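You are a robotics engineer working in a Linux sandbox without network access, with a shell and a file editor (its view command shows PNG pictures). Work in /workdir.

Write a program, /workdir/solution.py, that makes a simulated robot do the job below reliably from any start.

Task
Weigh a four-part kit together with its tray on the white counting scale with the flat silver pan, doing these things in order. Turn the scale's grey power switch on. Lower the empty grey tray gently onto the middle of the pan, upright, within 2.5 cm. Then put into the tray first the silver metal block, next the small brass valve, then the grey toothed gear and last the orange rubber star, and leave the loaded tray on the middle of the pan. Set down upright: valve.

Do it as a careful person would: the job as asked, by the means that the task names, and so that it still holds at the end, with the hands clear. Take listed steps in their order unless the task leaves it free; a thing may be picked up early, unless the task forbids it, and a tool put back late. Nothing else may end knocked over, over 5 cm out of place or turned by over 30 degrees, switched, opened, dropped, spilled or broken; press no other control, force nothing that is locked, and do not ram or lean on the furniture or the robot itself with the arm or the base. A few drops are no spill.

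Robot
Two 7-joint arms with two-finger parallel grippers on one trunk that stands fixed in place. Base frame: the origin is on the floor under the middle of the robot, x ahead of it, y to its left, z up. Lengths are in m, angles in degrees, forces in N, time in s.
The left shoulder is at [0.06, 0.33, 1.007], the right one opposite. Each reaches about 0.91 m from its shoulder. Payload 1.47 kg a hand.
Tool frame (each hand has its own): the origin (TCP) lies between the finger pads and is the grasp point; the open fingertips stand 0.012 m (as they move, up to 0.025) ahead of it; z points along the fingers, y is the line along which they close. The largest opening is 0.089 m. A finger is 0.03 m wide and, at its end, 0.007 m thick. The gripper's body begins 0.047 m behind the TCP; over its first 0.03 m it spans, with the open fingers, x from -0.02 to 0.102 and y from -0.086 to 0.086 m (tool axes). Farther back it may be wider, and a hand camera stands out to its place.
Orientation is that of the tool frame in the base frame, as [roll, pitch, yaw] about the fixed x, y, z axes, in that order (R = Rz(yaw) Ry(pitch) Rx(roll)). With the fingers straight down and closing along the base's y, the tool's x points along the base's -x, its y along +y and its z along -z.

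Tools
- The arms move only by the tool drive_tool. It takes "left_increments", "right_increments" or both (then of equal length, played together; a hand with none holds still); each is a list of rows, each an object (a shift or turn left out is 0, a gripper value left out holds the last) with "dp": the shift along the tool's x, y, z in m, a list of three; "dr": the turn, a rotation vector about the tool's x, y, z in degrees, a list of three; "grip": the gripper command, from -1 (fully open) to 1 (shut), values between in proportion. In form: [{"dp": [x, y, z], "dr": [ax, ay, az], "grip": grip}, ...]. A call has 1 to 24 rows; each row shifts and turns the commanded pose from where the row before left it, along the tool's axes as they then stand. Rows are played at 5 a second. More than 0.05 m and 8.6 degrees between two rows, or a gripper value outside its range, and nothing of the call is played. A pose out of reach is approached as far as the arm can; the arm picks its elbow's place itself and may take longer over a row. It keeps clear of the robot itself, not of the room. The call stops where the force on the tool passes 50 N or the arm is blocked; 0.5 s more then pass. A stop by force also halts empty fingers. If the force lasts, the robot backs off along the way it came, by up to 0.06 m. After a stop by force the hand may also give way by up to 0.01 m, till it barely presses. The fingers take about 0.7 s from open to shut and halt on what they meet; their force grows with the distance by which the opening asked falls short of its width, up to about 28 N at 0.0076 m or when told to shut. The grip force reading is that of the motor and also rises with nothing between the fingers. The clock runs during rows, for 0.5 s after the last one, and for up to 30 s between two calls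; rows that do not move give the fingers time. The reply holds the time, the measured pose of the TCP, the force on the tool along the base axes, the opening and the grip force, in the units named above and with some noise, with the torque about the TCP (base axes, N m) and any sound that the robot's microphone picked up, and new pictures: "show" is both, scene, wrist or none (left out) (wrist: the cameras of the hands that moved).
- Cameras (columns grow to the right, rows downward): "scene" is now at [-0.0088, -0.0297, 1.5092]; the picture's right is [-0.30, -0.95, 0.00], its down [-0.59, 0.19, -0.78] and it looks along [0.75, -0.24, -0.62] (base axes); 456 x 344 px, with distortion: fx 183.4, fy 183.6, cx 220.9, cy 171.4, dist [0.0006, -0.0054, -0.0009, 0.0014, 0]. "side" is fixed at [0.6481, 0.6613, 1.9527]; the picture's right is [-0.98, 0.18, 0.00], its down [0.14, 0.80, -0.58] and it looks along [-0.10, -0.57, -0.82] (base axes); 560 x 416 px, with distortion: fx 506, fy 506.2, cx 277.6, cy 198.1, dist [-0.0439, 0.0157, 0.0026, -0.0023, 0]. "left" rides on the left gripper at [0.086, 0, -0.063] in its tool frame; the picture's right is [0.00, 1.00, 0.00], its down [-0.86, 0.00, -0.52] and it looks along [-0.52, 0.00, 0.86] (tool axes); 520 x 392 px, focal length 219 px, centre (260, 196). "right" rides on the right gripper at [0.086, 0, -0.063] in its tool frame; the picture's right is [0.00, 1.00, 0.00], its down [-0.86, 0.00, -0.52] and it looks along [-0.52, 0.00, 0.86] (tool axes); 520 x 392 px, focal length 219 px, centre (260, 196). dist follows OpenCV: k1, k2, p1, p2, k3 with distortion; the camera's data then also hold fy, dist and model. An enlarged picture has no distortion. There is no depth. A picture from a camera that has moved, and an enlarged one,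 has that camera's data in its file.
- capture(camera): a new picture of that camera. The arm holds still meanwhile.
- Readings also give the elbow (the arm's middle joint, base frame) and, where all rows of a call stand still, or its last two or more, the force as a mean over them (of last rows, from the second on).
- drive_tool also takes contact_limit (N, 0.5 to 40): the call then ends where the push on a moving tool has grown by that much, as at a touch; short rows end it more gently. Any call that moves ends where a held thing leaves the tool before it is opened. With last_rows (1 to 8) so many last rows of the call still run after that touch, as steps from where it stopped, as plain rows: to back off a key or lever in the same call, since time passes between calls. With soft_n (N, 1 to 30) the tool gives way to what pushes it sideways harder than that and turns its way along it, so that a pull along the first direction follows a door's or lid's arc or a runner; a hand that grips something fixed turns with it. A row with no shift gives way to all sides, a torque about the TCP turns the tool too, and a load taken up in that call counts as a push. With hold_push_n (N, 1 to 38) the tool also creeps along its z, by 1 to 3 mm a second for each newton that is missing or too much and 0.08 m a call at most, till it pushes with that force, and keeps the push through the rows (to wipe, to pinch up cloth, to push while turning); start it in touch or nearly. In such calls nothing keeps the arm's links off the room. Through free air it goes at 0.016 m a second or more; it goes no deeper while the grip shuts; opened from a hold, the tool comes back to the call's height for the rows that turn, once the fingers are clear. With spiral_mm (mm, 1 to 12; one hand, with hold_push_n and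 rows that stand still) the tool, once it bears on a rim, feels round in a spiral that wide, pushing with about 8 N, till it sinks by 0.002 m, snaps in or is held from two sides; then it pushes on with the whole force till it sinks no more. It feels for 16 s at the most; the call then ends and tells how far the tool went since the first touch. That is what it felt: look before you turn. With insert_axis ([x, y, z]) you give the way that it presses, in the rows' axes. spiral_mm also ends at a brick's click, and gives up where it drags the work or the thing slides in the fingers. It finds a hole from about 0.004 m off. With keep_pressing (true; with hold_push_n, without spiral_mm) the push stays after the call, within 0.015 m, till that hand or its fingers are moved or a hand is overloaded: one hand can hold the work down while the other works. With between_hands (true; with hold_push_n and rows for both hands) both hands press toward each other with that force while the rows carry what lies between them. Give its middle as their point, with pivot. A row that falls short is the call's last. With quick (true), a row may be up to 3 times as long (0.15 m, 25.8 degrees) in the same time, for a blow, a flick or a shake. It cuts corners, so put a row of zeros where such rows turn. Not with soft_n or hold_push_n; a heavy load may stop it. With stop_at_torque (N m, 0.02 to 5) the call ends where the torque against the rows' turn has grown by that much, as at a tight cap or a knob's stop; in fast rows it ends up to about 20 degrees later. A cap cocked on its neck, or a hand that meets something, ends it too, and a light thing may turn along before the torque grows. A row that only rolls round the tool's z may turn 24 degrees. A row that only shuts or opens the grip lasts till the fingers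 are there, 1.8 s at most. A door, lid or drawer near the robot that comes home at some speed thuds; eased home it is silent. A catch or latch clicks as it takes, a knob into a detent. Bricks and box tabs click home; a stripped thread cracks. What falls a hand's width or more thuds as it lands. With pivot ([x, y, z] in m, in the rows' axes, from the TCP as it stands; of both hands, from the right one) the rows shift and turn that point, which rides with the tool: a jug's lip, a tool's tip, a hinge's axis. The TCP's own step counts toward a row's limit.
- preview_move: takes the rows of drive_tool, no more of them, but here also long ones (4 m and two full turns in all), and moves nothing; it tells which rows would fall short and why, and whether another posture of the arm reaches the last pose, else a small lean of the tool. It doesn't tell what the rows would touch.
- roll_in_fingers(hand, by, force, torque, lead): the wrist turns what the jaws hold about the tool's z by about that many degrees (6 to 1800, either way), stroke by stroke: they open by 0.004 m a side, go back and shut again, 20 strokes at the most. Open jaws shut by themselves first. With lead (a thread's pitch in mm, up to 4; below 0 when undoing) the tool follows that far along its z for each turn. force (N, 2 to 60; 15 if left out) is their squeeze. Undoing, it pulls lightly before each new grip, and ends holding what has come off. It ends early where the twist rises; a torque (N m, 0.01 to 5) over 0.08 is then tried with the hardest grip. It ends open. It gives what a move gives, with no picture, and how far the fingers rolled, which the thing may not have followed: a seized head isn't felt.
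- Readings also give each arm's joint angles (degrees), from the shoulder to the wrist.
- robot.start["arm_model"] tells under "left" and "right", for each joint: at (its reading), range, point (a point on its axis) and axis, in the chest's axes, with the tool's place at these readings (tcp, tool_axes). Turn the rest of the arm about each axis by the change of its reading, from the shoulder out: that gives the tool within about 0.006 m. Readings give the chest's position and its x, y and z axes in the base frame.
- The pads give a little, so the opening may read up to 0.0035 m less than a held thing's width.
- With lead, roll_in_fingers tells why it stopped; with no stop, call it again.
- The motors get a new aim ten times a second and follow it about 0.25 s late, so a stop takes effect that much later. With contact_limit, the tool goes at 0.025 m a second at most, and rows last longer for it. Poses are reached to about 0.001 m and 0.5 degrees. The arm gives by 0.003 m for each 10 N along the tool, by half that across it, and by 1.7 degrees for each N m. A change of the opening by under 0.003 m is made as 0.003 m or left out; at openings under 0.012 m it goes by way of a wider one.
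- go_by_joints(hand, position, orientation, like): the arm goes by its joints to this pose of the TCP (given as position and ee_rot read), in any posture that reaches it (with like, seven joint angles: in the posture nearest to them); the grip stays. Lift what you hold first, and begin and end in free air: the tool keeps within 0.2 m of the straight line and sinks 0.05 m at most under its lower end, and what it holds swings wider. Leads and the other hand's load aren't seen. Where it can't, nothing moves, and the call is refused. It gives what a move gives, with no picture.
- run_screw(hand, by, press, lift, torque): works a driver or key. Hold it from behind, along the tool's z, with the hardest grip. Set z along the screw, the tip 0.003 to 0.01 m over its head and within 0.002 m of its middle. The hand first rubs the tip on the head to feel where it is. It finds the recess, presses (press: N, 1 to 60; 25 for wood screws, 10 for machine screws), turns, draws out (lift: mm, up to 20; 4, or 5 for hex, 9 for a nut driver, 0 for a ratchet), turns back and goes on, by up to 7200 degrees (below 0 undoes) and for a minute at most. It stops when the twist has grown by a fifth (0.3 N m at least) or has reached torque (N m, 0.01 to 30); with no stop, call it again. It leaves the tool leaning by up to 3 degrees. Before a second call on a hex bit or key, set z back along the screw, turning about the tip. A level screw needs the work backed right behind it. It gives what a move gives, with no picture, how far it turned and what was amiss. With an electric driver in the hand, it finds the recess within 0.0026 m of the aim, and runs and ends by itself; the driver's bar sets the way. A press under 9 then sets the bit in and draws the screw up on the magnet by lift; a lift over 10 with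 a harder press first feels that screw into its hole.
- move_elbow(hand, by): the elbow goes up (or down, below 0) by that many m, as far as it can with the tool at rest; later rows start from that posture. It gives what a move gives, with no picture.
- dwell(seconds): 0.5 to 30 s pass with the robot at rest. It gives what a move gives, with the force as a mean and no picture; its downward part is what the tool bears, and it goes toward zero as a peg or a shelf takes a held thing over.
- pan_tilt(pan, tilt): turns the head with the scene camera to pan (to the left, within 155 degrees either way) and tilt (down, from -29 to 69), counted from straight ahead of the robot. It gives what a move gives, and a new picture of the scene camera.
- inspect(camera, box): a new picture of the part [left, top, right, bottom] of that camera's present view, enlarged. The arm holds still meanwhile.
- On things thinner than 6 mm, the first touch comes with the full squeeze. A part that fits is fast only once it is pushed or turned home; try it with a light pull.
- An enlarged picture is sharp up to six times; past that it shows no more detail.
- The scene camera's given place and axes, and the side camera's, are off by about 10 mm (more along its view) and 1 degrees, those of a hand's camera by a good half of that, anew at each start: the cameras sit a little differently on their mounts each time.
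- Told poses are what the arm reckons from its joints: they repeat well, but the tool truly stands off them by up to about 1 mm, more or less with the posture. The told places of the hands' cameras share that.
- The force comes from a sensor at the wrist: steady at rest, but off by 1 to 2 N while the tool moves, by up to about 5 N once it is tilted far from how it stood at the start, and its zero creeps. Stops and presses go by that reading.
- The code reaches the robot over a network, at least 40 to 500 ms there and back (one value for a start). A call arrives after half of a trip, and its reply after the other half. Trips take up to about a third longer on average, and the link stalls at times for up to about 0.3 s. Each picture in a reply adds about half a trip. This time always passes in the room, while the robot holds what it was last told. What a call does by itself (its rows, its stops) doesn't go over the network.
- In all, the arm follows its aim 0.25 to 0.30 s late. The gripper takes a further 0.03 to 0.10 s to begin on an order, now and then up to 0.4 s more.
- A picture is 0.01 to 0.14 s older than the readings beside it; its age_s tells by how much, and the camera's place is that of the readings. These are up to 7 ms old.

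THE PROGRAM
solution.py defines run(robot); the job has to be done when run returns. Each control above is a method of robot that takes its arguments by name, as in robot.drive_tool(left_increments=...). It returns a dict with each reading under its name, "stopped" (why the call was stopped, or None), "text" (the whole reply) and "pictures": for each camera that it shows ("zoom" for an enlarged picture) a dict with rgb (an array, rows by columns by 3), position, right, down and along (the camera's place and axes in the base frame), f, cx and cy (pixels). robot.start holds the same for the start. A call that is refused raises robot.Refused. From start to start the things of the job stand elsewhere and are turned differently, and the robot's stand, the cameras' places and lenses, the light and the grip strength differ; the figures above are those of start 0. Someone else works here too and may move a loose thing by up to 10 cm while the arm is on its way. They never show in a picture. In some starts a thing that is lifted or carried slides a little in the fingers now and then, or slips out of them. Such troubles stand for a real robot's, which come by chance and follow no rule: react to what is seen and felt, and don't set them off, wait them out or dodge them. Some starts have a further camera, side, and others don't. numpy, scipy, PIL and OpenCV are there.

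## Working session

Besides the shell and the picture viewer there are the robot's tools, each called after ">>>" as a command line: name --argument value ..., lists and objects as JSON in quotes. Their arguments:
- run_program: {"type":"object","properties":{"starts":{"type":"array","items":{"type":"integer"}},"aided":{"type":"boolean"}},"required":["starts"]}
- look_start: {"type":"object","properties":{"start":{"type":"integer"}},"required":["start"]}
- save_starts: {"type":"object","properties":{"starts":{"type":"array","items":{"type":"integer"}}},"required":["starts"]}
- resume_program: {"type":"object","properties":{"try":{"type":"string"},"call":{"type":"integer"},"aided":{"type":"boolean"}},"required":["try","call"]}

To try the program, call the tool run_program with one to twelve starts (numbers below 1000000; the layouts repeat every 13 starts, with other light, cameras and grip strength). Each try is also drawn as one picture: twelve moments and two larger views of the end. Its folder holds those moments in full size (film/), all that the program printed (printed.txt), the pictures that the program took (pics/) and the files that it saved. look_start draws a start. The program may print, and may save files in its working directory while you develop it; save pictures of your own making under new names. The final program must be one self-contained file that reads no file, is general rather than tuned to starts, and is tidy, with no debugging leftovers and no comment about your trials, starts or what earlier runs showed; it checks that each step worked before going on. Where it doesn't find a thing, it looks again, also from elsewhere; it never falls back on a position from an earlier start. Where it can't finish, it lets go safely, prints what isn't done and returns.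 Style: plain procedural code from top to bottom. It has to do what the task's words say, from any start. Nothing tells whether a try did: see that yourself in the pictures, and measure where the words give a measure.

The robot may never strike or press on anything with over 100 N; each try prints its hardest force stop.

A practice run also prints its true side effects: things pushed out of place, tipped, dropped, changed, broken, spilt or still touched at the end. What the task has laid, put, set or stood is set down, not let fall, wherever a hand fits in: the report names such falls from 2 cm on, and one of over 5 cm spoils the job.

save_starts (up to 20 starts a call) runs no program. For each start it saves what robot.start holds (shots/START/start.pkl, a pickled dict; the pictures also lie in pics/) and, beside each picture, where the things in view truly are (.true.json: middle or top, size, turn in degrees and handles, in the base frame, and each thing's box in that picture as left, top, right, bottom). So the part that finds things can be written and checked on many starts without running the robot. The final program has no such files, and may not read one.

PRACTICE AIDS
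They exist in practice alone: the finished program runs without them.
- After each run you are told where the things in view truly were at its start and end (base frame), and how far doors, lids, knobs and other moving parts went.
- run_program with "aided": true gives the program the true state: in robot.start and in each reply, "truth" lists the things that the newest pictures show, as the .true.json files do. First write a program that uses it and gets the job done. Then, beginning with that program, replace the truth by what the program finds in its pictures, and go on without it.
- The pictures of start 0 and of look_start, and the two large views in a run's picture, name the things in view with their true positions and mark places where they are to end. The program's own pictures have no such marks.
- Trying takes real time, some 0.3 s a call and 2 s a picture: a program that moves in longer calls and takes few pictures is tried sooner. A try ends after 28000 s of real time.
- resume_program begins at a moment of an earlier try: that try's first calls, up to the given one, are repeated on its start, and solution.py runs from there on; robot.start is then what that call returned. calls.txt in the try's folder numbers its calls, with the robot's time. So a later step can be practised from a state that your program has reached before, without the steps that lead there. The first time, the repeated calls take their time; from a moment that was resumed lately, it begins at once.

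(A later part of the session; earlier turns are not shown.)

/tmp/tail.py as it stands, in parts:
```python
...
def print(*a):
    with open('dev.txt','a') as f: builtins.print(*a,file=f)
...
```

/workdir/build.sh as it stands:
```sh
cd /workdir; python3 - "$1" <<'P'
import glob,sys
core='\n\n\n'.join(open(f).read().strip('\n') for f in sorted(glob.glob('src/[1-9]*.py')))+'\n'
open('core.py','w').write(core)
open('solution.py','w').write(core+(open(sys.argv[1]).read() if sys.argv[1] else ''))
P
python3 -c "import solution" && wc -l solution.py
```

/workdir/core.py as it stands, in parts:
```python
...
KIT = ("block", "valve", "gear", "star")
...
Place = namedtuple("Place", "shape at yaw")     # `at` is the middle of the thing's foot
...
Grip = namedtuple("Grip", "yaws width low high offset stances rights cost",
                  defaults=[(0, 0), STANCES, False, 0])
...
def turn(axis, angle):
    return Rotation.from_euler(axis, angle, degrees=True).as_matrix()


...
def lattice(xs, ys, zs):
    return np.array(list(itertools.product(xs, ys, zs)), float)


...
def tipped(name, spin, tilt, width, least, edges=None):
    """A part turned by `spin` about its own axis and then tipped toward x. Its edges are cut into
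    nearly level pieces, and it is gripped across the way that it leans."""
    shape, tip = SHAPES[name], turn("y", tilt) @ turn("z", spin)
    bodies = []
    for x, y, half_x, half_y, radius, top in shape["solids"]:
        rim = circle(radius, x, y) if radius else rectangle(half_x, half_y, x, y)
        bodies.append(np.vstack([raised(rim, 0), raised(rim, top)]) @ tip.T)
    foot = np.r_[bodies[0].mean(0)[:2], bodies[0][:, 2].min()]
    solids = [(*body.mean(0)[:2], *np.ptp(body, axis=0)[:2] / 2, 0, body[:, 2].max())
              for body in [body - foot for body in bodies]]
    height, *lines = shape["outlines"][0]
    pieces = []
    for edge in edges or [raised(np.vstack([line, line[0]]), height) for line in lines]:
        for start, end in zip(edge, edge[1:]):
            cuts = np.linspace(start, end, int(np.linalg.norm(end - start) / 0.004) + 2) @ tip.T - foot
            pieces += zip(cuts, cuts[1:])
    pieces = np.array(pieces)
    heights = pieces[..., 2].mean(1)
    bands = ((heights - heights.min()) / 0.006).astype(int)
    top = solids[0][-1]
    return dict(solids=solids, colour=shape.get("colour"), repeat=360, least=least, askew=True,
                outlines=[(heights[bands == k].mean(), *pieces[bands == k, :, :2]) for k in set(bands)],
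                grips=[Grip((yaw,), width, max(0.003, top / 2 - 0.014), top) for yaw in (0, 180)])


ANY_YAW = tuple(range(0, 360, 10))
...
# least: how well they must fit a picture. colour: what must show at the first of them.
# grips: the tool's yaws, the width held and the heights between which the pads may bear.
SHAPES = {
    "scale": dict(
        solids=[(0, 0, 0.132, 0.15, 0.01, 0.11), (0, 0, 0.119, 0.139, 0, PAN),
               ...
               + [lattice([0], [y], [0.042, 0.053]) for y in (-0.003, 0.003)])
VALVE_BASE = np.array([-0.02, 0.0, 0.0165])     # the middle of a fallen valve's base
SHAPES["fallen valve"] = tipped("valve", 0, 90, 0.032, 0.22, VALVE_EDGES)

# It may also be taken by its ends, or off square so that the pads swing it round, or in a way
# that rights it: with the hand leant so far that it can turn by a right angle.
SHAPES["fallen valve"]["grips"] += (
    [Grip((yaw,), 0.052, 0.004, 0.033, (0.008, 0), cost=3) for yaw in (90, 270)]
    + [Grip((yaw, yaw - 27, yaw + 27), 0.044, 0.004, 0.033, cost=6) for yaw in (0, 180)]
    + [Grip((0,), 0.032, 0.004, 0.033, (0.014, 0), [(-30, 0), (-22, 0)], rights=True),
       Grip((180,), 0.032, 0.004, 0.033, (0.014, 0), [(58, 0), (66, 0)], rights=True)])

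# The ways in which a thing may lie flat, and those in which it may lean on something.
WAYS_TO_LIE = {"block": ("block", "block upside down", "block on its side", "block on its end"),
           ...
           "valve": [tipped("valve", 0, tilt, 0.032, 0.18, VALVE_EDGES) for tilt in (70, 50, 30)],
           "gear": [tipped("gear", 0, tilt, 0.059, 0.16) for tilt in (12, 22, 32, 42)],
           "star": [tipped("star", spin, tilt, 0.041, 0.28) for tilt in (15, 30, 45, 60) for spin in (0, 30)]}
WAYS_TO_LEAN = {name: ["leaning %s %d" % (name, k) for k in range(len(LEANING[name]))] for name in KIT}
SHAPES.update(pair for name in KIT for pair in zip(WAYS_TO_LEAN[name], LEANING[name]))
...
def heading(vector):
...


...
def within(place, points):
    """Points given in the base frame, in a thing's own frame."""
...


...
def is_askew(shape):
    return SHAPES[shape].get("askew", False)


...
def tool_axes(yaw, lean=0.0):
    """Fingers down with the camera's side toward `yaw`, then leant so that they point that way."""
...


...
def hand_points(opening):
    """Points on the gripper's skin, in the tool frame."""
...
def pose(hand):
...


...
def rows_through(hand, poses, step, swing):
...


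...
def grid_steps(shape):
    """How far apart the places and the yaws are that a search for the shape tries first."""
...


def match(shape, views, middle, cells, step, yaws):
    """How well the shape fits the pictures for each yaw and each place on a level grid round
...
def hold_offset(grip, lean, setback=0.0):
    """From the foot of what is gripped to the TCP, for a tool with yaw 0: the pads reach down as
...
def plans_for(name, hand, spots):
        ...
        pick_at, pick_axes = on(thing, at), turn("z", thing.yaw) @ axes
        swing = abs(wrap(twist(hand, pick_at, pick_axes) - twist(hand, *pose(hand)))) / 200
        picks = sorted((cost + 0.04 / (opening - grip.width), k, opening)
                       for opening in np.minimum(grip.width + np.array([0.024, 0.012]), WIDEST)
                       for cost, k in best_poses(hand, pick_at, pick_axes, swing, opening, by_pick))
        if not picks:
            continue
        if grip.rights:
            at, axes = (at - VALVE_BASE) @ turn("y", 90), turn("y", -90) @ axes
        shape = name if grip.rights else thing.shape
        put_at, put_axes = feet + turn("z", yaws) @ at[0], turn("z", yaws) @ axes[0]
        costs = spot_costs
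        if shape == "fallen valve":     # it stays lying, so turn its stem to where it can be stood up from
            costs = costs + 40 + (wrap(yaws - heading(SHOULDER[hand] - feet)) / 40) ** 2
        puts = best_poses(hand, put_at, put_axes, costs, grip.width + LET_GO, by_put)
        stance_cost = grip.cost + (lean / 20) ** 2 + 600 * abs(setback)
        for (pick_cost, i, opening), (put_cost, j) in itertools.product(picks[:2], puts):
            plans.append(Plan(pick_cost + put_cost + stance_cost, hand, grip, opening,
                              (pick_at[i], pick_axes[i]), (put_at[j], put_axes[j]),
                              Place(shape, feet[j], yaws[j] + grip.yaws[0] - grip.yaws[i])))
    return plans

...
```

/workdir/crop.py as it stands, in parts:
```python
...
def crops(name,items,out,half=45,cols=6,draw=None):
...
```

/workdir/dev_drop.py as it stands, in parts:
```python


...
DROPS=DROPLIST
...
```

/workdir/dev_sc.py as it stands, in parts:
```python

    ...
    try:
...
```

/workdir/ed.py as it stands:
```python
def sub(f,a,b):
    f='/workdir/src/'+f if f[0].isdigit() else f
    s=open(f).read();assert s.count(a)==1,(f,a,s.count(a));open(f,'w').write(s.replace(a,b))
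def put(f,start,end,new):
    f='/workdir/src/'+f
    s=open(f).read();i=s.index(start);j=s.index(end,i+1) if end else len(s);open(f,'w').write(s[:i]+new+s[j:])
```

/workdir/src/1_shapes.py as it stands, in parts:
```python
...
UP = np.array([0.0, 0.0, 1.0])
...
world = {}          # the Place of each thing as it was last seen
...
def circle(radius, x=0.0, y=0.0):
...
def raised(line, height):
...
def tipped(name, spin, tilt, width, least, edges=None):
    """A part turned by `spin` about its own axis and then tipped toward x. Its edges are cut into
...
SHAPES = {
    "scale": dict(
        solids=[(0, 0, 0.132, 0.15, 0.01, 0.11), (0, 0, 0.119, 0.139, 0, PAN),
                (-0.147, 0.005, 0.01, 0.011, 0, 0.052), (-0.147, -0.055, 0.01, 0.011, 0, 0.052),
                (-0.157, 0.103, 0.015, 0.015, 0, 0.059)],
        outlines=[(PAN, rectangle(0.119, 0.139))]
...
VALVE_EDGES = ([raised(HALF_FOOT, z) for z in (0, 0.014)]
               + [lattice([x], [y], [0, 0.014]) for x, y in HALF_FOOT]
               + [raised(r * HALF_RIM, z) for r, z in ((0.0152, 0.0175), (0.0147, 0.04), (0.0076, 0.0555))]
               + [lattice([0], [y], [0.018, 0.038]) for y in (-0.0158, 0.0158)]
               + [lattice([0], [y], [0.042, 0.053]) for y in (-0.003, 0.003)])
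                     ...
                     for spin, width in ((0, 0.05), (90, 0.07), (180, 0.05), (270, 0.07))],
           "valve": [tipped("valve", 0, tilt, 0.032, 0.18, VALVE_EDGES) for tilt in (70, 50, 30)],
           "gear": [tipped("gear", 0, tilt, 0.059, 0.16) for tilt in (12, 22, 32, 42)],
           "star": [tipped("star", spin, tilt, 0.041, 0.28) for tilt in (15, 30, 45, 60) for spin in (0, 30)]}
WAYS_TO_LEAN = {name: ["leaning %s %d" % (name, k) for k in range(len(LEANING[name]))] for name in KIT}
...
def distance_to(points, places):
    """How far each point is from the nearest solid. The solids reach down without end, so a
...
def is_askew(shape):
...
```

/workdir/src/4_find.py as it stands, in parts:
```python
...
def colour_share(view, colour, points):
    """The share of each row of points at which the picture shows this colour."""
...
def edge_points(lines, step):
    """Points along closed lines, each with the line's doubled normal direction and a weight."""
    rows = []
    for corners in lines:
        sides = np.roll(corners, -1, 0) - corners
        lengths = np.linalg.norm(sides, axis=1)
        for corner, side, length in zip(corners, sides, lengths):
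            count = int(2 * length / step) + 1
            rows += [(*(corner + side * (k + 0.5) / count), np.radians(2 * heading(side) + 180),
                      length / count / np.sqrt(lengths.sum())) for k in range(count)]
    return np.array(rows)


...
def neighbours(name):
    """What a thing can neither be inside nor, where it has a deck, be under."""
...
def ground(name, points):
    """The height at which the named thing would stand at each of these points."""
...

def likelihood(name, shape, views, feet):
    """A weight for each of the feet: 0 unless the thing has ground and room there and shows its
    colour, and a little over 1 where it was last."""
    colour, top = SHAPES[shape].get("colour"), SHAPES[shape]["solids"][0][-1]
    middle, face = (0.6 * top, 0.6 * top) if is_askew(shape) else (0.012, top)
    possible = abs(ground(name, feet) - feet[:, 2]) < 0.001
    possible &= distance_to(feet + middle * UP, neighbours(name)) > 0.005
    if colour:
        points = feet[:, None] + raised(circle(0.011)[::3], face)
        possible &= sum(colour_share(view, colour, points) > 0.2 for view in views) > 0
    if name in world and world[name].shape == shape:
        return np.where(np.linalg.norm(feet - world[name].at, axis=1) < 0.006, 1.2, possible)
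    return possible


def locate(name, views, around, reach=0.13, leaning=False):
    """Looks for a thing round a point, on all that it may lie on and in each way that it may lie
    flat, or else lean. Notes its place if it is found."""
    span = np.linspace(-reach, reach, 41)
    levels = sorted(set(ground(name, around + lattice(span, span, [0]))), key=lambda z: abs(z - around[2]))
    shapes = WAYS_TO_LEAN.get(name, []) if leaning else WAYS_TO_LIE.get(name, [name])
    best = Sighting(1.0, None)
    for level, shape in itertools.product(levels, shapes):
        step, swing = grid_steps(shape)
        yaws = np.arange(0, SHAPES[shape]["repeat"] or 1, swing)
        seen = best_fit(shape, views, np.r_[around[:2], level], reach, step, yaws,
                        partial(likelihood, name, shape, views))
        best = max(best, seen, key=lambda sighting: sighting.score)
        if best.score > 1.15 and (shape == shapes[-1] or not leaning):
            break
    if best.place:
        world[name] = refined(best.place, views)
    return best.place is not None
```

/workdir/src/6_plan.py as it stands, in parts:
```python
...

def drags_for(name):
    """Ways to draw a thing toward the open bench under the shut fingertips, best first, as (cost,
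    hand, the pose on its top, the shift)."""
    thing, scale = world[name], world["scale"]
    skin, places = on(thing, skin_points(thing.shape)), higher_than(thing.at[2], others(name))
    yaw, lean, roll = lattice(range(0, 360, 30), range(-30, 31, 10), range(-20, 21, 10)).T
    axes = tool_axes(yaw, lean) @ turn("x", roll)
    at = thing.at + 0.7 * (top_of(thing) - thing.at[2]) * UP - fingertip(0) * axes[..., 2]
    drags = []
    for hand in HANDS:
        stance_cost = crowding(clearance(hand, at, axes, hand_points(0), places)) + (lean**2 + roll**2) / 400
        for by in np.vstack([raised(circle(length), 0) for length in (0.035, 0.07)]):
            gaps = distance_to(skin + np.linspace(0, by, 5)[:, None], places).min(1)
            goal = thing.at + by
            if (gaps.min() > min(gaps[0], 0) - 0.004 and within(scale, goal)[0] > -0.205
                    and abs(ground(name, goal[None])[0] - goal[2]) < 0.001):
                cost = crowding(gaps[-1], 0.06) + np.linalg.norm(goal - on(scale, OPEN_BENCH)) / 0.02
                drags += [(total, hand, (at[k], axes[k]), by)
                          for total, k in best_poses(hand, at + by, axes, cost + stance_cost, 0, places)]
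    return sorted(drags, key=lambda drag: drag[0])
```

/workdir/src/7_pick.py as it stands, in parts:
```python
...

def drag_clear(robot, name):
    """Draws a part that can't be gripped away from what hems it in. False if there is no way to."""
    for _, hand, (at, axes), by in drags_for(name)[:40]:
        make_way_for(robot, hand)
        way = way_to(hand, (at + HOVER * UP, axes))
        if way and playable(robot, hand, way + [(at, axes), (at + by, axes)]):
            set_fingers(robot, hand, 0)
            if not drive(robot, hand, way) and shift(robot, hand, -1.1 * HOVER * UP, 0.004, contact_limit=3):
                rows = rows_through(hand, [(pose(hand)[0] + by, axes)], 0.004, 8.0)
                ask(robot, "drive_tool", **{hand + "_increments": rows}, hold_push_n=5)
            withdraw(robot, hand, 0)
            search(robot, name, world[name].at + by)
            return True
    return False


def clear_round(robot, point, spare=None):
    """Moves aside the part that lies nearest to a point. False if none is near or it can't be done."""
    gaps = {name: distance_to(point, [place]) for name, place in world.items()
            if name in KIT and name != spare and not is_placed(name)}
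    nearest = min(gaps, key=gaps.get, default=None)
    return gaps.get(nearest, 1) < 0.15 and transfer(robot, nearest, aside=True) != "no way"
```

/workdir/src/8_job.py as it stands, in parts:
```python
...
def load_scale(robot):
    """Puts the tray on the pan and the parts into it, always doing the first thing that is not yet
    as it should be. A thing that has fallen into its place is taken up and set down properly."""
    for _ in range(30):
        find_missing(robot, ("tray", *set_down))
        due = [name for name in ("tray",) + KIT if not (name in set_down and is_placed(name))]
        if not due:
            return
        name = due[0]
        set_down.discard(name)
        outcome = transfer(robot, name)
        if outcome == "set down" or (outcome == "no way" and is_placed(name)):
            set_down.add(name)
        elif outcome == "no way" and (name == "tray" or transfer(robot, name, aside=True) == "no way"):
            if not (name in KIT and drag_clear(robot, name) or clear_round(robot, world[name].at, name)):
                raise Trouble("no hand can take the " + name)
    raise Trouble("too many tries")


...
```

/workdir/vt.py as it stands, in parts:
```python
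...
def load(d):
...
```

```bash
cd /workdir && python3 - <<'E'
from ed import *
put('4_find.py','def likelihood(','def locate(','''def likelihood(name, shape, views, feet):
    """A weight for each of the feet: 0 unless the thing has ground and room there and shows its
    colour, and a little over 1 where it was last. For what lies askew, colour counts for more."""
    colour, top = SHAPES[shape].get("colour"), SHAPES[shape]["solids"][0][-1]
    middle, face = (0.6 * top, 0.6 * top) if is_askew(shape) else (0.012, top)
    weight = abs(ground(name, feet) - feet[:, 2]) < 0.001
    weight &= distance_to(feet + middle * UP, neighbours(name)) > 0.005
    if colour:
        points = feet[:, None] + raised(circle(0.011)[::3], face)
        shares = np.array([colour_share(view, colour, points) for view in views])
        weight = weight * (shares.max(0) > 0.2) * (0.6 + 0.6 * shares.mean(0) if is_askew(shape) else 1)
    if name in world and world[name].shape == shape:
        return np.where(np.linalg.norm(feet - world[name].at, axis=1) < 0.006, 1.2, weight)
    return weight


''')
sub('1_shapes.py','tipped("star", spin, tilt, 0.041, 0.28)','tipped("star", spin, tilt, 0.041, 0.34)')
sub('1_shapes.py','tipped("valve", 0, tilt, 0.032, 0.18, VALVE_EDGES)','tipped("valve", 0, tilt, 0.032, 0.19, VALVE_EDGES)')
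sub('7_pick.py','''rows = rows_through(hand, [(pose(hand)[0] + by, axes)], 0.004, 8.0)''','''rows = [{}] * 6 + rows_through(hand, [(pose(hand)[0] + by, axes)], 0.0045, 8.0)''')
sub('7_pick.py','[{}] * 6','[{"dp": [0, 0, 0]}] * 6')
E
grep -n "switch\|tray left\|tray right" runs/027_start104/dev.txt | head -3; python3 sc2.py 027_start104 225 0 "
for n in ('star','gear','block'):
    a=world[n].at;print('drag',n,drags_for(n)[0][3]);drag_clear(robot,n);print('moved',world[n].at-a)
raise Trouble('end')"
```

```text
13:203.6 tray right cost 2.1 open 0.028 lean 0 twist 1 67 [0.    0.    0.126] 1.4s
1473 solution.py
call 100 clock 250.3 ['scale', 'tester', 'tray', 'silencer', 'block', 'valve', 'gear', 'star']
```

>>> resume_program --try "027_start104" --call 100 --aided true

```text
start 104: the program ran to its end; ended at 518 s after 127 calls; force stops 0; side effects: stock spider tipped; picture: runs/034_start104/film.png
truly, at the start (base frame, m): counting scale power switch middle [0.526, 0.003, 0.843], turned to 0.0 degrees (shut 0.0, open 90.0); counting tray middle [0.533, -0.415, 0.82], turned -90.0 degrees; scale pan top [0.68, -0.1, 0.926], turned -90.0 degrees; valve block middle [0.722, 0.265, 0.822], turned 153.0 degrees; counting tray top [0.533, -0.415, 0.804], turned -90.0 degrees; poppet valve middle [0.749, 0.143, 0.82], turned -168.0 degrees; hardened pump gear middle [0.621, 0.274, 0.809], turned 180.0 degrees; coupling spider middle [0.517, 0.237, 0.807], turned 91.0 degrees; counting scale tare button middle [0.529, -0.095, 0.84], slid to -0.0 (shut 0.0, open 0.004); counting scale sample button middle [0.529, -0.155, 0.84], slid to -0.0 (shut 0.0, open 0.004); scale pan middle [0.68, -0.1, 0.921], slid to -0.0 (shut 0.0, open 0.005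); poppet stem middle [0.749, 0.143, 0.854], slid to -0.0 (shut 0.0, open 0.008)
truly, at the end (base frame, m): counting scale power switch middle [0.526, 0.003, 0.843], turned to 90.0 degrees (shut 0.0, open 90.0); counting tray middle [0.681, -0.102, 0.946], turned 0.0 degrees; scale pan top [0.68, -0.1, 0.926], turned -90.0 degrees; valve block middle [0.722, 0.265, 0.822], turned 153.0 degrees; counting tray top [0.681, -0.102, 0.93], turned 0.0 degrees; poppet valve middle [0.749, 0.143, 0.82], turned -168.0 degrees; hardened pump gear middle [0.621, 0.274, 0.809], turned 180.0 degrees; coupling spider middle [0.544, 0.208, 0.82], turned 42.0 degrees; poppet stem middle [0.749, 0.143, 0.854], slid to -0.0 (shut 0.0, open 0.008); scale pan middle [0.68, -0.1, 0.921], slid to 0.0001 (shut 0.0, open 0.005); silencer middle [0.84, 0.22, 0.827], turned 90.0 degrees; coils drawer middle [0.633, 0.1, 0.659], slid to 0.0 (shut 0.0, open 0.359); length gauge probe middle [0.7, -0.82, 1.099], slid to 0.0 (shut 0.0, open 0.08)
truly, parts that move: counting scale power switch turns from 0 (shut) to 90 (open) degrees: 0 at the start, 0 to 90 on the way, 90 at the end; counting scale tare button slides from 0 (shut) to 4 (open) mm: -0 at the start, -0 to -0 on the way, -0 at the end; counting scale sample button slides from 0 (shut) to 4 (open) mm: -0 at the start, -0 to -0 on the way, -0 at the end; scale pan slides from 0 (shut) to 5 (open) mm: -0 at the start, -0 to 0.1 on the way, 0.1 at the end; poppet stem slides from 0 (shut) to 8 (open) mm: -0 at the start, -0 to -0 on the way, -0 at the end; length gauge power switch turns from 0 (shut) to 90 (open) degrees: 0 at the start, 0 to 0 on the way, 0 at the end; length gauge probe slides from 0 (shut) to 80 (open) mm: 0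 at the start, 0 to 0 on the way, 0 at the end; coils drawer slides from 0 (shut) to 359 (open) mm: 0 at the start, 0 to 0 on the way, 0 at the end
```

```bash
cd /workdir && cat runs/034_start104/dev.txt | cut -c1-200; head -12 runs/034_start104/joints.txt | cut -c1-190
```

```text
drag star [ 0.04949747 -0.04949747  0.        ]
   stop 270.6 l  the force on the tool changed  [0.5172, 0.2368, 0.8382] [0.1, 0.3, 0.3] 0.0
   see 308.3 gear 3 2.34  -0,-0,0/3 0s
   see 308.3 star 3 0.41 0.42 0.41 0.37 0.36 0.38 NOT FOUND 6s
   see 341.0 block 3 1.80  -1,-0,0/0 1s
   see 341.0 gear 3 2.61  -0,-0,0/3 0s
   see 341.0 star 3 0.51 0.38 0.40 0.36 0.40 0.38 NOT FOUND 6s
   see 375.1 tray 3 1.94  0,0,0/-0 1s
   see 375.1 star 3 0.44 0.41 0.51 NOT FOUND 3s
   see 404.0 star 3 0.40 0.37 0.44 NOT FOUND 3s
   see 432.4 star 3 0.53 0.47 0.44 NOT FOUND 3s
   see 466.6 star 3 0.41 0.39 0.40 0.36 NOT FOUND 4s
   see 487.8 star 3 0.41 0.42 0.41 0.40 0.36 0.39 NOT FOUND 6s
   see 518.0 gear 3 2.54  -1,-0,0/3 0s
   see 518.0 star 3 0.39 0.39 0.37 0.41 0.48 0.50 0.78 0.79 0.34 0.40 0.40 0.42 0.54 0.53 0.77 0.77 0.34 0.32 0.39 0.39 0.49 0.49 0.63 0.79 0.32 0.32 0.37 0.41 0.55 0.54 0.79 0.80 NOT FOUND 261s
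Stopped the star was not found
257.0 r d [ 0.358 -0.686  1.353] [-180  -55  -50] [ -9 -34 -24 107 -31  53  21] [-0.07 -0.33  1.28] 0.0884 0.1 [0.4, 0.6, 0.1]
258.2 r m [ 0.358 -0.686  1.353] [-180  -55  -50] [-18 -33 -20 107 -24  50  16] [-0.06 -0.31  1.28] 0.0884 0.1 [0.1, 0.9, -0.1]
260.4 l d [0.358 0.685 1.354] [180 -55  50] [-20 -32 -18 107 -23  50  15] [-0.05  0.31  1.28] 0.0 17.0 [-1.0, -2.0, -1.7]
265.7 l d [0.517 0.237 0.91 ] [-180    0  -30] [ 16   3  -4 123   0  54 -18] [0.13 0.32 1.3 ] 0.0 16.3 [0.0, 0.3, -0.5]
270.6 l d [0.517 0.237 0.838] [-180    0  -30] [ 16  10  -4 128   1  42 -19] [0.16 0.31 1.29] 0.0 14.7 [0.1, 0.3, 0.3]
275.9 l d [0.567 0.187 0.834] [180   0 -30] [ 18  20  -2 114   1  46 -15] [0.2  0.29 1.26] 0.0 16.2 [0.2, 0.3, -0.3]
277.1 l d [0.566 0.188 0.834] [180   0 -30] [ 18  20  -2 114   1  46 -15] [0.2  0.29 1.26] 0.0 16.1 [0.1, 0.3, -0.4]
279.1 l d [0.566 0.188 0.879] [180   0 -30] [ 18  16  -2 112   1  52 -15] [0.19 0.29 1.27] 0.0 16.0 [0.0, 0.5, -0.6]
281.2 l d [0.566 0.187 1.02 ] [180   0 -30] [ 17   9  -2  97   0  74 -15] [0.16 0.3  1.29] 0.0 15.8 [-0.1, 0.4, -0.5]
283.1 l d [0.566 0.187 1.02 ] [180   0 -30] [ 17  10  -2  97   0  74 -15] [0.16 0.3  1.29] 0.0884 0.0 [-0.2, 0.5, -0.5]
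284.2 l m [0.566 0.187 1.02 ] [180   0 -30] [ 17  10  -2  97   0  74 -15] [0.16 0.3  1.29] 0.0884 0.2 [-0.1, 0.5, -0.5]
285.5 l d [0.566 0.187 1.02 ] [180   0 -30] [ 17  10  -2  97   0  74 -15] [0.16 0.3  1.29] 0.0884 0.0 [-0.2, 0.4, -0.5]
```

```bash
cd /workdir && python3 - <<'E'
from ed import *
s=open('src/6_plan.py').read();open('/workdir/old_drag.py','w').write(s[s.index('def drags_for'):]);open('src/6_plan.py','w').write(s[:s.index('def drags_for')].rstrip()+'\n')
put('7_pick.py','def drag_clear','def clear_round','')
sub('8_job.py','''            if not (name in KIT and drag_clear(robot, name) or clear_round(robot, world[name].at, name)):''','''            if not clear_round(robot, world[name].at, name):''')
E
sh build.sh
ls runs/034_start104; grep -l "TILT 1[78]" runs/*/dev.txt; for f in $(grep -l "TILT 1[78]" runs/*/dev.txt); do echo $f; grep "TILT 1[78]" $f | tail -1; tail -2 $f | head -1; done
python3 - <<'E'
import pickle,glob
for r in sorted(glob.glob('/workdir/runs/0[1-3]*/log.pkl')):
    try: L=pickle.load(open(r,'rb'))['log']
    except Exception: continue
    for n in('gear','star','block'):
        t=sorted({round(e['tilt'].get(n,0)) for e in L if 'tilt' in e and e['tilt'].get(n,0)>8})
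        if t: print(r[14:-8],n,t)
E
```

```text
1342 solution.py
calls.txt
dev.txt
film
film.png
joints.txt
log.pkl
pics
printed.txt
solution.py
runs/024_start37/dev.txt
runs/025_start43/dev.txt
runs/024_start37/dev.txt
   see 800.0 gear 1 1.37 leaning gear 1 -5,-1,0/-42 TILT 180 1s
   see 800.0 gear 1 1.37 leaning gear 1 -5,-1,0/-42 TILT 180 1s
runs/025_start43/dev.txt
   see 509.4 star 3 1.90  -0,0,0/-18 TILT 180 1s
Stopped: no hand can take the block. Not done: block, valve, gear, star.
015_start1 star [31]
020_start31 block [90]
020_start37 gear [160]
021_start31 block [90]
024_start37 gear [160, 180]
025_start39 gear [90]
025_start41 star [90]
025_start43 star [180]
025_start43 block [90]
030_start109 star [141]
034_start104 star [90]
```

```bash
cd /workdir && cat crop.py; grep -c "slipped out" runs/01[79]*/dev.txt runs/027*/dev.txt | tr '\n' ' '; grep -h "slipped out" runs/01[3579]*/dev.txt runs/027*/dev.txt | sort | uniq -c; grep -n "DROP\|NOT FOUND" runs/025_start39/dev.txt | head -8 | cut -c1-150;  grep -n "DROP\|NOT FOUND" runs/025_start41/dev.txt | head -8| cut -c1-150
```

```text
# crop.py out name run:clock ... -> enlarged crops round the true place
from vt import *
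import cv2
def crops(name,items,out,half=45,cols=6,draw=None):
    ims=[]
    for r,cs in items:
        L=load(r)
        for c in cs:
            e=min(L,key=lambda e:abs(e['clock']-c));v=e['view'];p=e['truth'][name]
            x,y=S.project(v,p.at+(0,0,.02));k=160/half
            im=cv2.warpAffine(v['rgb'],np.array([[k,0,160-k*x],[0,k,160-k*y]]),(320,320),flags=cv2.INTER_CUBIC)
            if draw: draw(im,v,e,lambda P:(S.project(v,P)-(x,y))*k+160)
            cv2.putText(im,'%s %s'%(r[-2:],e['clock']),(5,15),0,.5,(255,255,0),1);ims.append(im)
    while len(ims)%cols: ims.append(ims[0]*0)
    cv2.imwrite(out,np.vstack([np.hstack(ims[i:i+cols]) for i in range(0,len(ims),cols)])[...,::-1])
runs/017_start1/dev.txt:2 runs/017_start2/dev.txt:0 runs/017_start3/dev.txt:1 runs/017_start4/dev.txt:0 runs/017_start6/dev.txt:0 runs/017_start7/dev.txt:0 runs/019_start29/dev.txt:0 runs/019_start32/dev.txt:0 runs/019_start34/dev.txt:1 runs/019_start35/dev.txt:1 runs/019_start36/dev.txt:0 runs/019_start38/dev.txt:0 runs/027_start100/dev.txt:0 runs/027_start101/dev.txt:1 runs/027_start102/dev.txt:0 runs/027_start103/dev.txt:2 runs/027_start104/dev.txt:0 runs/027_start105/dev.txt:0 runs/027_start106/dev.txt:0 runs/027_start107/dev.txt:1 runs/027_start108/dev.txt:0 runs/027_start109/dev.txt:0 runs/027_start110/dev.txt:0 runs/027_start111/dev.txt:0       3 the block slipped out
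      6 the gear slipped out
      2 the star slipped out
      2 the valve slipped out
49:DROPPED valve 6 20 [0.7432 0.1449 1.0202] 0.0
65:DROPPED gear 23 25 [ 0.6521 -0.0681  1.0325] 0.0
70:   see 637.2 gear 3 0.45 0.37 0.48 0.32 0.47 0.31 0.51 0.34 NOT FOUND 4s
71:   see 637.2 gear 3 0.46 0.48 0.59 0.80 0.44 0.50 0.56 0.77 0.45 0.58 0.52 0.74 0.44 0.43 0.53 0.70 NOT FOUND 78s
73:   see 695.1 gear 3 0.42 0.27 0.41 0.26 0.42 0.29 0.42 0.27 NOT FOUND 4s
74:   see 695.1 gear 3 0.39 0.42 0.48 0.70 NOT FOUND 20s
78:   see 741.7 gear 3 0.46 0.33 0.45 0.36 0.56 0.32 0.65 0.36 NOT FOUND 4s
79:   see 741.7 gear 3 0.44 0.45 0.56 0.73 0.44 0.44 0.52 0.71 0.46 0.50 0.53 0.79 NOT FOUND 56s
20:DROPPED block 19 28 [0.4588 0.0407 1.0193] 0.0
51:DROPPED valve 12 28 [0.4913 0.0856 1.0279] 0.0
59:DROPPED valve 17 24 [ 0.5786 -0.099   1.0375] 0.0
77:DROPPED gear 23 35 [0.4821 0.0075 1.0268] 0.0
94:DROPPED star 21 28 [ 0.5623 -0.2236  1.0401] 0.0
100:   see 844.0 star 3 0.45 0.43 0.42 0.53 NOT FOUND 4s
101:   see 844.0 star 3 0.42 0.46 0.48 0.48 0.61 0.68 0.80 0.80 0.40 0.48 0.47 0.51 0.64 0.69 0.80 0.80 0.42 0.39 0.45 0.52 0.68 0.69 0.80 0.80 0.44 0
102:   see 902.1 star 3 0.42 0.41 0.37 0.38 NOT FOUND 4s
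```

```bash
cd /workdir && python3 - <<'E'
from crop import *
for r,n in(('025_start39','gear'),('025_start41','star'),('034_start104','star')):
    L=load(r);E=[e for e in L if abs(e['tilt'].get(n,0)-90)<3 and e['tool'] is not None];print(r,[e['clock'] for e in E][:9],E[0]['truth'][n],S.within(S.Place(*E[0]['world']['scale']),E[0]['truth'][n].at))
    crops(n,[(r,[e['clock'] for e in E][:6] if r[0:3]!='034' else [e['clock'] for e in E][-3:]+[e['clock'] for e in E][3:6])],'/tmp/c_%s.png'%r)
cv2.imwrite('edge.png',np.vstack([cv2.imread('/tmp/c_%s.png'%r) for r in('025_start39','025_start41','034_start104')]))
E
```

```text
025_start39 [628.6, 632.0, 636.2, 678.4, 684.2, 694.1, 733.1, 736.5, 740.6] Place(shape='gear', at=array([ 0.639, -0.037,  0.929]), yaw=179.0) [-0.04176518  0.06315331  0.129     ]
025_start41 [827.5, 833.1, 843.0, 884.8, 890.8, 900.7, 946.2, 951.9, 961.8] Place(shape='star', at=array([ 0.573, -0.162,  0.925]), yaw=9.0) [-0.00692836  0.08822367  0.125     ]
034_start104 [288.4, 295.3, 306.7, 321.3, 328.2, 339.4, 363.9, 368.3, 373.5] Place(shape='star', at=array([0.544, 0.208, 0.791]), yaw=51.0) [-0.1350598   0.30912639 -0.009     ]
```

View /workdir/edge.png

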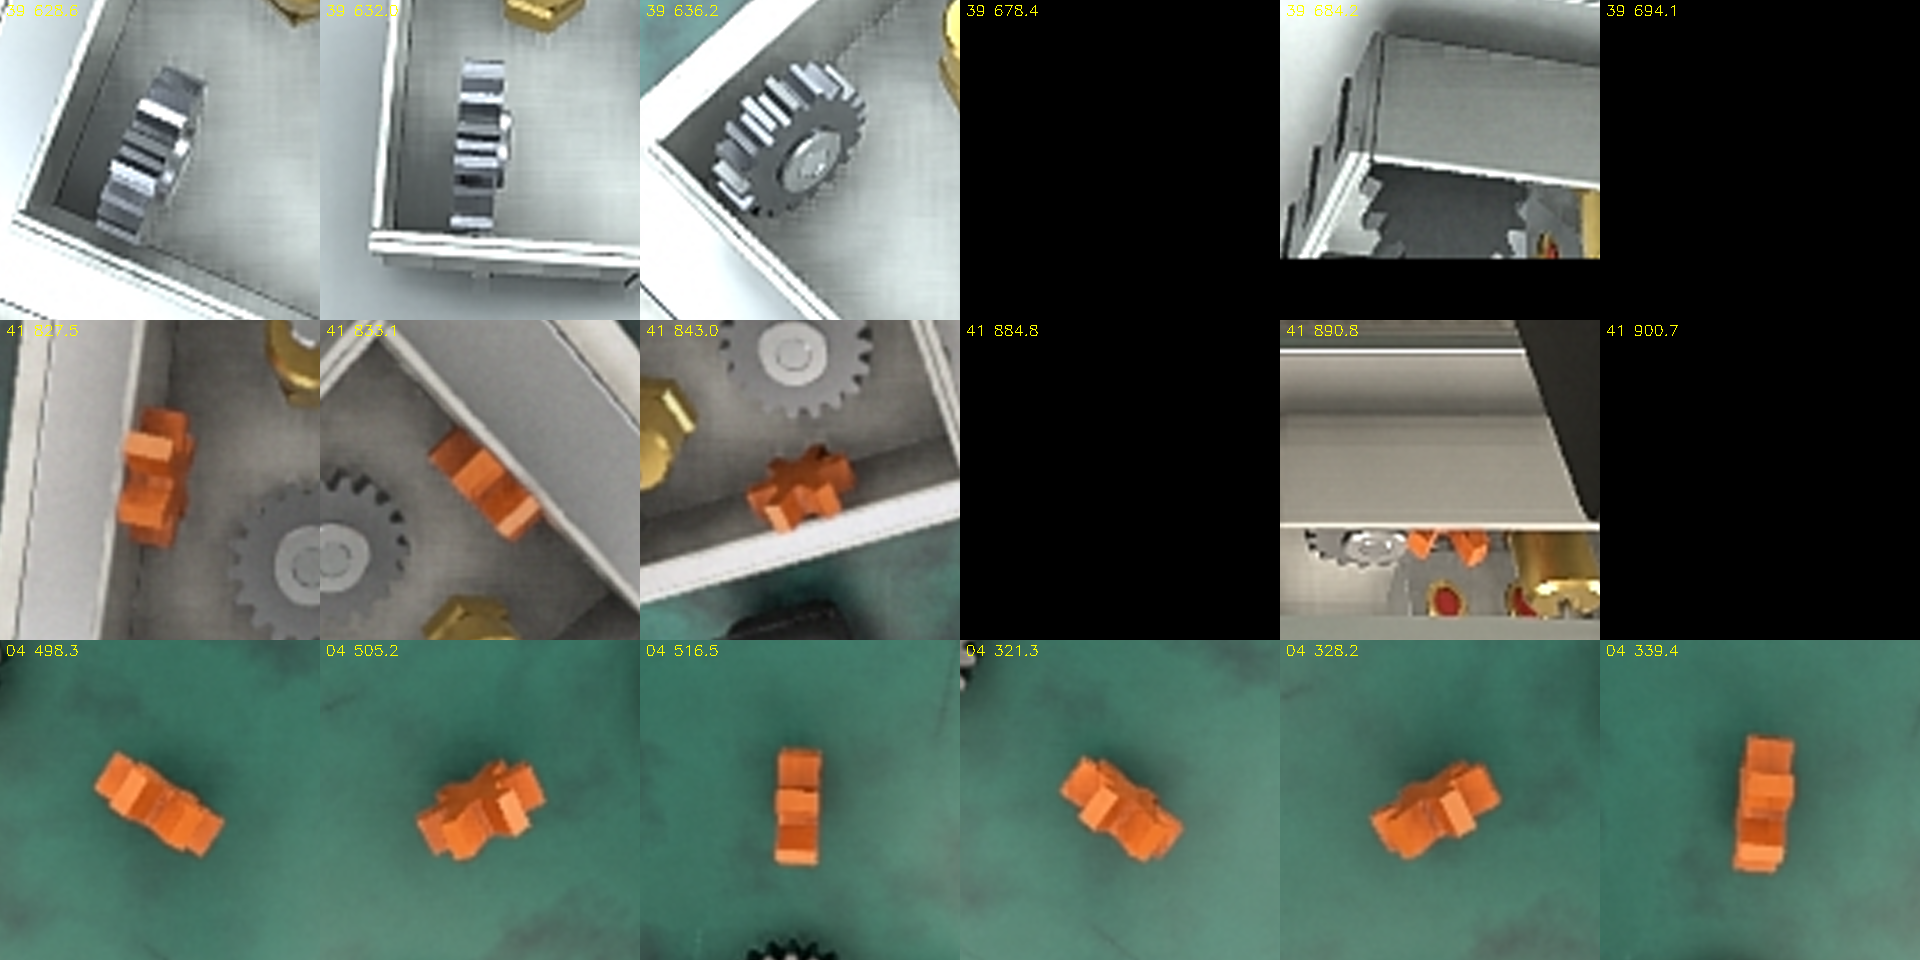

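```bash
cd /workdir && cat > t23.py <<'E'
from vt import *
from core import *
import core
def rim_edges(name,spin,thick,low,axial=True,rims=True):
    line=SHAPES[name]['outlines'][0][1]@turn('z',spin)[:2,:2].T
    line=line[np.argsort((heading(line))%360)]
    up=line[line[:,0]<low]
    up=up@turn('z',-spin)[:2,:2].T
    return [raised(up,z) for z in (0,thick)]*rims+[lattice([x],[y],[0,thick]) for x,y in up]*axial
def test(r,n,t0,t1,spin,thick,low,**k):
    L=load(r);E=[e for e in L if t0-.1<e['clock']<t1+.1];world.clear();world.update({a:Place(*v) for a,v in E[-1]['world'].items()});world.pop(n,None)
    SHAPES['x']=tipped(n,spin,90,.05,.2,rim_edges(n,spin,thick,low,**k));T=E[-1]['truth'][n];views=[e['view'] for e in E]
    step,swing=grid_steps('x');yaws=np.arange(0,180,swing);cells=round(.14/step);res=[]
    for level in sorted(set(ground(n,T.at+lattice(np.linspace(-.14,.14,20),np.linspace(-.14,.14,20),[0])))):
        mid=np.r_[T.at[:2],level];sc=match('x',views,mid,cells,step,yaws);m=sc.max(0)
        for y,x in zip(*np.nonzero((m==cv2.dilate(m,np.ones((15,15))))&(m>.5))):
            f=mid+step*np.array([x-cells,y-cells,0]);lk=likelihood(n,'x',views,f[None])[0]
            if lk: res.append((round(float(m[y,x]*lk),2),int(1000*np.linalg.norm((f-T.at)[:2])),round(float(level),3),int(yaws[sc[:,y,x].argmax()])))
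    print(r,t0,n,spin,low,k,'yaw',T.yaw,sorted(res)[::-1][:4],flush=True)
if __name__=='__main__':
  if sys.argv[1]=='g':
    for spin in(0,10):
      for low,k in((0,{}),(-.012,{}),(-.012,dict(rims=False))): test('025_start39','gear',628.6,636.2,spin,.012,low,**k)
  else:
    for low,k in((.005,{}),(.005,dict(axial=False))):
      for a in(('025_start41','star',827.5,843),('034_start104','star',288.4,306.7),('034_start104','star',321.3,339.4)): test(*a,30,.014,low,**k)
E
(python3 t23.py g & python3 t23.py s; wait) 2>&1
```

```text
/workdir/core.py:718: RuntimeWarning: invalid value encountered in scalar divide
  length / count / np.sqrt(lengths.sum())) for k in range(count)]
025_start39 628.6 gear 0 0 {} yaw 179.0 [(1.34, 5, 0.93, 88), (0.67, 74, 0.926, 88), (0.66, 108, 0.926, 92), (0.66, 90, 0.926, 92)]
025_start39 628.6 gear 0 -0.012 {} yaw 179.0 [(1.31, 5, 0.93, 87), (0.65, 109, 0.926, 91), (0.65, 99, 0.926, 91), (0.64, 88, 0.926, 91)]
025_start39 628.6 gear 0 -0.012 {'rims': False} yaw 179.0 [(2.26, 5, 0.93, 91), (1.76, 98, 0.926, 87), (1.75, 81, 0.926, 91), (1.7, 75, 0.926, 91)]
025_start41 827.5 star 30 0.005 {} yaw 9.0 []
025_start39 628.6 gear 10 0 {} yaw 179.0 [(1.2, 4, 0.93, 88), (0.66, 72, 0.926, 92), (0.65, 90, 0.926, 92), (0.64, 105, 0.93, 84)]
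034_start104 288.4 star 30 0.005 {} yaw 51.0 []
025_start39 628.6 gear 10 -0.012 {} yaw 179.0 [(1.34, 7, 0.93, 89), (0.68, 85, 0.926, 89), (0.65, 98, 0.926, 84), (0.64, 142, 0.926, 178)]
025_start39 628.6 gear 10 -0.012 {'rims': False} yaw 179.0 [(2.39, 5, 0.93, 89), (2.23, 11, 0.93, 93), (1.91, 52, 0.926, 89), (1.88, 85, 0.926, 89)]
034_start104 321.3 star 30 0.005 {} yaw 51.0 []
025_start41 827.5 star 30 0.005 {'axial': False} yaw 9.0 []
034_start104 288.4 star 30 0.005 {'axial': False} yaw 51.0 []
034_start104 321.3 star 30 0.005 {'axial': False} yaw 51.0 []
```

```bash
cd /workdir && python3 - <<'E'
from ed import *
sub('4_find.py','lengths = np.linalg.norm(sides, axis=1)\n','lengths = np.linalg.norm(sides, axis=1) + 1e-9\n')
E
sh build.sh; python3 t23.py s
```

```text
1342 solution.py
025_start41 827.5 star 30 0.005 {} yaw 9.0 [(1.26, 2, 0.93, 87), (1.17, 11, 0.93, 87), (0.38, 80, 0.8, 179)]
034_start104 288.4 star 30 0.005 {} yaw 51.0 [(1.78, 1, 0.8, 130)]
034_start104 321.3 star 30 0.005 {} yaw 51.0 [(1.6, 0, 0.8, 130)]
025_start41 827.5 star 30 0.005 {'axial': False} yaw 9.0 [(1.84, 20, 0.93, 87), (1.57, 14, 0.93, 87), (1.29, 14, 0.93, 87), (1.28, 89, 0.8, 96)]
034_start104 288.4 star 30 0.005 {'axial': False} yaw 51.0 [(2.56, 1, 0.8, 130), (1.52, 15, 0.8, 130), (1.52, 14, 0.8, 130)]
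034_start104 321.3 star 30 0.005 {'axial': False} yaw 51.0 [(2.04, 0, 0.8, 130), (1.35, 15, 0.8, 135), (1.18, 14, 0.8, 130), (0.8, 22, 0.8, 125)]
```

```bash
cd /workdir && python3 - <<'E'
from ed import *
sub('1_shapes.py','''    return dict(solids=solids, colour=shape.get("colour"), repeat=360, least=least, askew=True,
                outlines=[(heights[bands == k].mean(), *pieces[bands == k, :, :2]) for k in set(bands)],
                grips=[Grip((yaw,), width, max(0.003, top / 2 - 0.014), top) for yaw in (0, 180)])

''','''    return dict(solids=solids, colour=shape.get("colour"), repeat=360, least=least, base=-foot,
                outlines=[(heights[bands == k].mean(), *pieces[bands == k, :, :2]) for k in set(bands)],
                grips=[Grip((yaw,), width, max(0.003, top / 2 - 0.014), top) for yaw in (0, 180)])


def righting_grips(width, top):
    """Grips on a part that is tipped by a right angle, with the hand leant so that it can turn it back."""
    return [Grip((yaw,), width, 0.004, top, (0.014, 0), [(lean, 0), (lean + 8, 0)], rights=True)
            for yaw, lean in ((0, -30), (180, 58))]


def on_its_rim(name, thickness, width, least):
    """A flat part that stands on two of its teeth. It may also be gripped by its faces."""
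    outline = SHAPES[name]["outlines"][0][1] @ turn("z", -30)[:2, :2]
    upper = outline[outline[:, 0] < 0.005]
    edges = [raised(upper, z) for z in (0, thickness)] + [lattice([x], [y], [0, thickness]) for x, y in upper]
    shape = tipped(name, 0, 90, width, least, edges)
    shape["grips"] += righting_grips(width, width) + [Grip((90, 270), thickness, width - 0.02, width)]
    return shape

''')
put('1_shapes.py','VALVE_BASE =','# The ways in which','''SHAPES["fallen valve"] = tipped("valve", 0, 90, 0.032, 0.22, VALVE_EDGES)

# It may also be taken by its ends, or off square so that the pads swing it round.
SHAPES["fallen valve"]["grips"] += (
    [Grip((yaw,), 0.052, 0.004, 0.033, (0.008, 0), cost=3) for yaw in (90, 270)]
    + [Grip((yaw, yaw - 27, yaw + 27), 0.044, 0.004, 0.033, cost=6) for yaw in (0, 180)]
    + righting_grips(0.032, 0.033))

''')
sub('1_shapes.py','''for tilt in (12, 22, 32, 42)],''','''for tilt in (12, 22, 32, 42)]
           + [on_its_rim("gear", 0.012, 0.059, 0.17)],''')
sub('1_shapes.py','''for spin in (0, 30)]}''','''for spin in (0, 30)]
           + [on_its_rim("star", 0.014, 0.044, 0.2)]}''')
sub('1_shapes.py','''    return SHAPES[shape].get("askew", False)''','''    return "base" in SHAPES[shape]''')
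sub('1_shapes.py','''# grips: the tool's yaws, the width held and the heights between which the pads may bear.
''','''# grips: the tool's yaws, the width held and the heights between which the pads may bear.
# base, only of a part that lies askew: where the middle of its underside is.
''')
sub('1_shapes.py','those in which it may lean on something.','those in which it may lean or stand on its rim.')
sub('6_plan.py','(at - VALVE_BASE) @','(at - SHAPES[thing.shape]["base"]) @')
sub('6_plan.py','''        if shape == "fallen valve":     # it stays lying, so turn its stem to where it can be stood up from
''','''        if any(other.rights for other in SHAPES[shape]["grips"]):   # then put it where it is easily righted
''')
E
sh build.sh; awk 'length>110 {print FILENAME": "FNR}' src/*.py; python3 -c "
from core import *
print(SHAPES['fallen valve']['base'],SHAPES['leaning gear 4']['base'],SHAPES['leaning star 8']['base'])
for s in ('leaning gear 4','leaning star 8'):
  for g in SHAPES[s]['grips']:
    if g.rights:
      for lean,sb in g.stances:
        at=(turn('z',g.yaws)@hold_offset(g,lean,sb)+(*g.offset,0))[0];ax=tool_axes(np.array(g.yaws),lean)[0]
        P=at+hand_points(g.width)@ax.T;Q=(P-SHAPES[s]['base'])@turn('y',90);k=Q[:,2].argmin()
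        print(s,lean,'pick low %.4f'%P[:,2].min(),'put lowest',Q[k].round(4),hand_points(g.width)[k].round(3))
"
python3 sc2.py 034_start104 306.7 1 "set_down.update(KIT[:3]);globals()['is_placed']=(lambda f:lambda n:n in KIT[:3] or f(n))(is_placed);globals()['SEARCH']=[];search(robot,'star',on(world['scale'],(-.12,.29,0)))"
```

```text
1358 solution.py
[-2.00000000e-02  1.48174297e-18  1.65000000e-02] [-9.00000000e-03  1.91542384e-18  3.00000000e-02] [-7.00000000e-03  3.07190616e-19  2.20000000e-02]
leaning gear 4 -30 pick low 0.0035 put lowest [ 0.0105 -0.0295  0.0016] [-0.016  0.03   0.021]
leaning gear 4 -22 pick low 0.0036 put lowest [-0.0946 -0.015   0.0024] [-0.057  0.015 -0.08 ]
leaning gear 4 58 pick low 0.0032 put lowest [-0.0003 -0.0365  0.0018] [ 0.016 -0.036  0.021]
leaning gear 4 66 pick low 0.0031 put lowest [-0.0023 -0.0295  0.0028] [ 0.016 -0.03   0.021]
leaning star 8 -30 pick low 0.0035 put lowest [ 0.0025 -0.022  -0.0004] [-0.016  0.022  0.023]
leaning star 8 -22 pick low 0.0036 put lowest [ 0.0064 -0.022   0.0005] [-0.016  0.022  0.023]
leaning star 8 58 pick low 0.0032 put lowest [-0.0083 -0.022  -0.0002] [ 0.016 -0.022  0.023]
leaning star 8 66 pick low 0.0031 put lowest [-0.0103 -0.022   0.0008] [ 0.016 -0.022  0.023]
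1451 solution.py
call 124 clock 306.7 ['scale', 'tester', 'tray', 'silencer', 'block', 'valve', 'gear']
```

```bash
cd /workdir && sed -i 's/0.004, top, (0.014, 0)/0.004, top, (0.015, 0)/' src/1_shapes.py && python3 sc2.py 034_start104 306.7 1 "set_down.update(KIT[:3]);globals()['is_placed']=(lambda f:lambda n:n in KIT[:3] or f(n))(is_placed);globals()['SEARCH']=np.zeros((0,3));search(robot,'star',on(world['scale'],(-.12,.29,0)))"
```

```text
1451 solution.py
call 124 clock 306.7 ['scale', 'tester', 'tray', 'silencer', 'block', 'valve', 'gear']
```

>>> resume_program --try "034_start104" --call 124 --aided true

```text
start 104: the program ran to its end; ended at 538 s after 100 calls; force stops 0; side effects: stock spider tipped; picture: runs/035_start104/film.png
truly, at the start (base frame, m): counting scale power switch middle [0.526, 0.003, 0.843], turned to 0.0 degrees (shut 0.0, open 90.0); counting tray middle [0.533, -0.415, 0.82], turned -90.0 degrees; scale pan top [0.68, -0.1, 0.926], turned -90.0 degrees; valve block middle [0.722, 0.265, 0.822], turned 153.0 degrees; counting tray top [0.533, -0.415, 0.804], turned -90.0 degrees; poppet valve middle [0.749, 0.143, 0.82], turned -168.0 degrees; hardened pump gear middle [0.621, 0.274, 0.809], turned 180.0 degrees; coupling spider middle [0.517, 0.237, 0.807], turned 91.0 degrees; counting scale tare button middle [0.529, -0.095, 0.84], slid to -0.0 (shut 0.0, open 0.004); counting scale sample button middle [0.529, -0.155, 0.84], slid to -0.0 (shut 0.0, open 0.004); scale pan middle [0.68, -0.1, 0.921], slid to -0.0 (shut 0.0, open 0.005); poppet stem middle [0.749, 0.143, 0.854], slid to -0.0 (shut 0.0, open 0.008)
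truly, at the end (base frame, m): counting scale power switch middle [0.526, 0.003, 0.843], turned to 90.0 degrees (shut 0.0, open 90.0); counting tray middle [0.681, -0.102, 0.946], turned 0.0 degrees; scale pan top [0.68, -0.1, 0.926], turned -90.0 degrees; valve block middle [0.722, 0.265, 0.822], turned 153.0 degrees; counting tray top [0.681, -0.102, 0.93], turned 0.0 degrees; poppet valve middle [0.749, 0.143, 0.82], turned -168.0 degrees; hardened pump gear middle [0.621, 0.274, 0.809], turned 180.0 degrees; coupling spider middle [0.645, -0.14, 0.937], turned -155.0 degrees; scale pan middle [0.68, -0.1, 0.921], slid to 0.0001 (shut 0.0, open 0.005)
truly, parts that move: counting scale power switch turns from 0 (shut) to 90 (open) degrees: 0 at the start, 0 to 90 on the way, 90 at the end; counting scale tare button slides from 0 (shut) to 4 (open) mm: -0 at the start, -0 to -0 on the way, -0 at the end; counting scale sample button slides from 0 (shut) to 4 (open) mm: -0 at the start, -0 to -0 on the way, -0 at the end; scale pan slides from 0 (shut) to 5 (open) mm: -0 at the start, -0 to 0.1 on the way, 0.1 at the end; poppet stem slides from 0 (shut) to 8 (open) mm: -0 at the start, -0 to -0 on the way, -0 at the end; coils drawer slides from 0 (shut) to 359 (open) mm: 0 at the start, 0 to 0 on the way, 0 at the end; air decay tester test button slides from 0 (shut) to 4 (open) mm: -0 at the start, -0 to -0 on the way, -0 at the end; air decay tester sealing pad slides from 0 (shut) to 80 (open) mm: 0 at the start, 0 to 0 on the way, 0 at the end
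```

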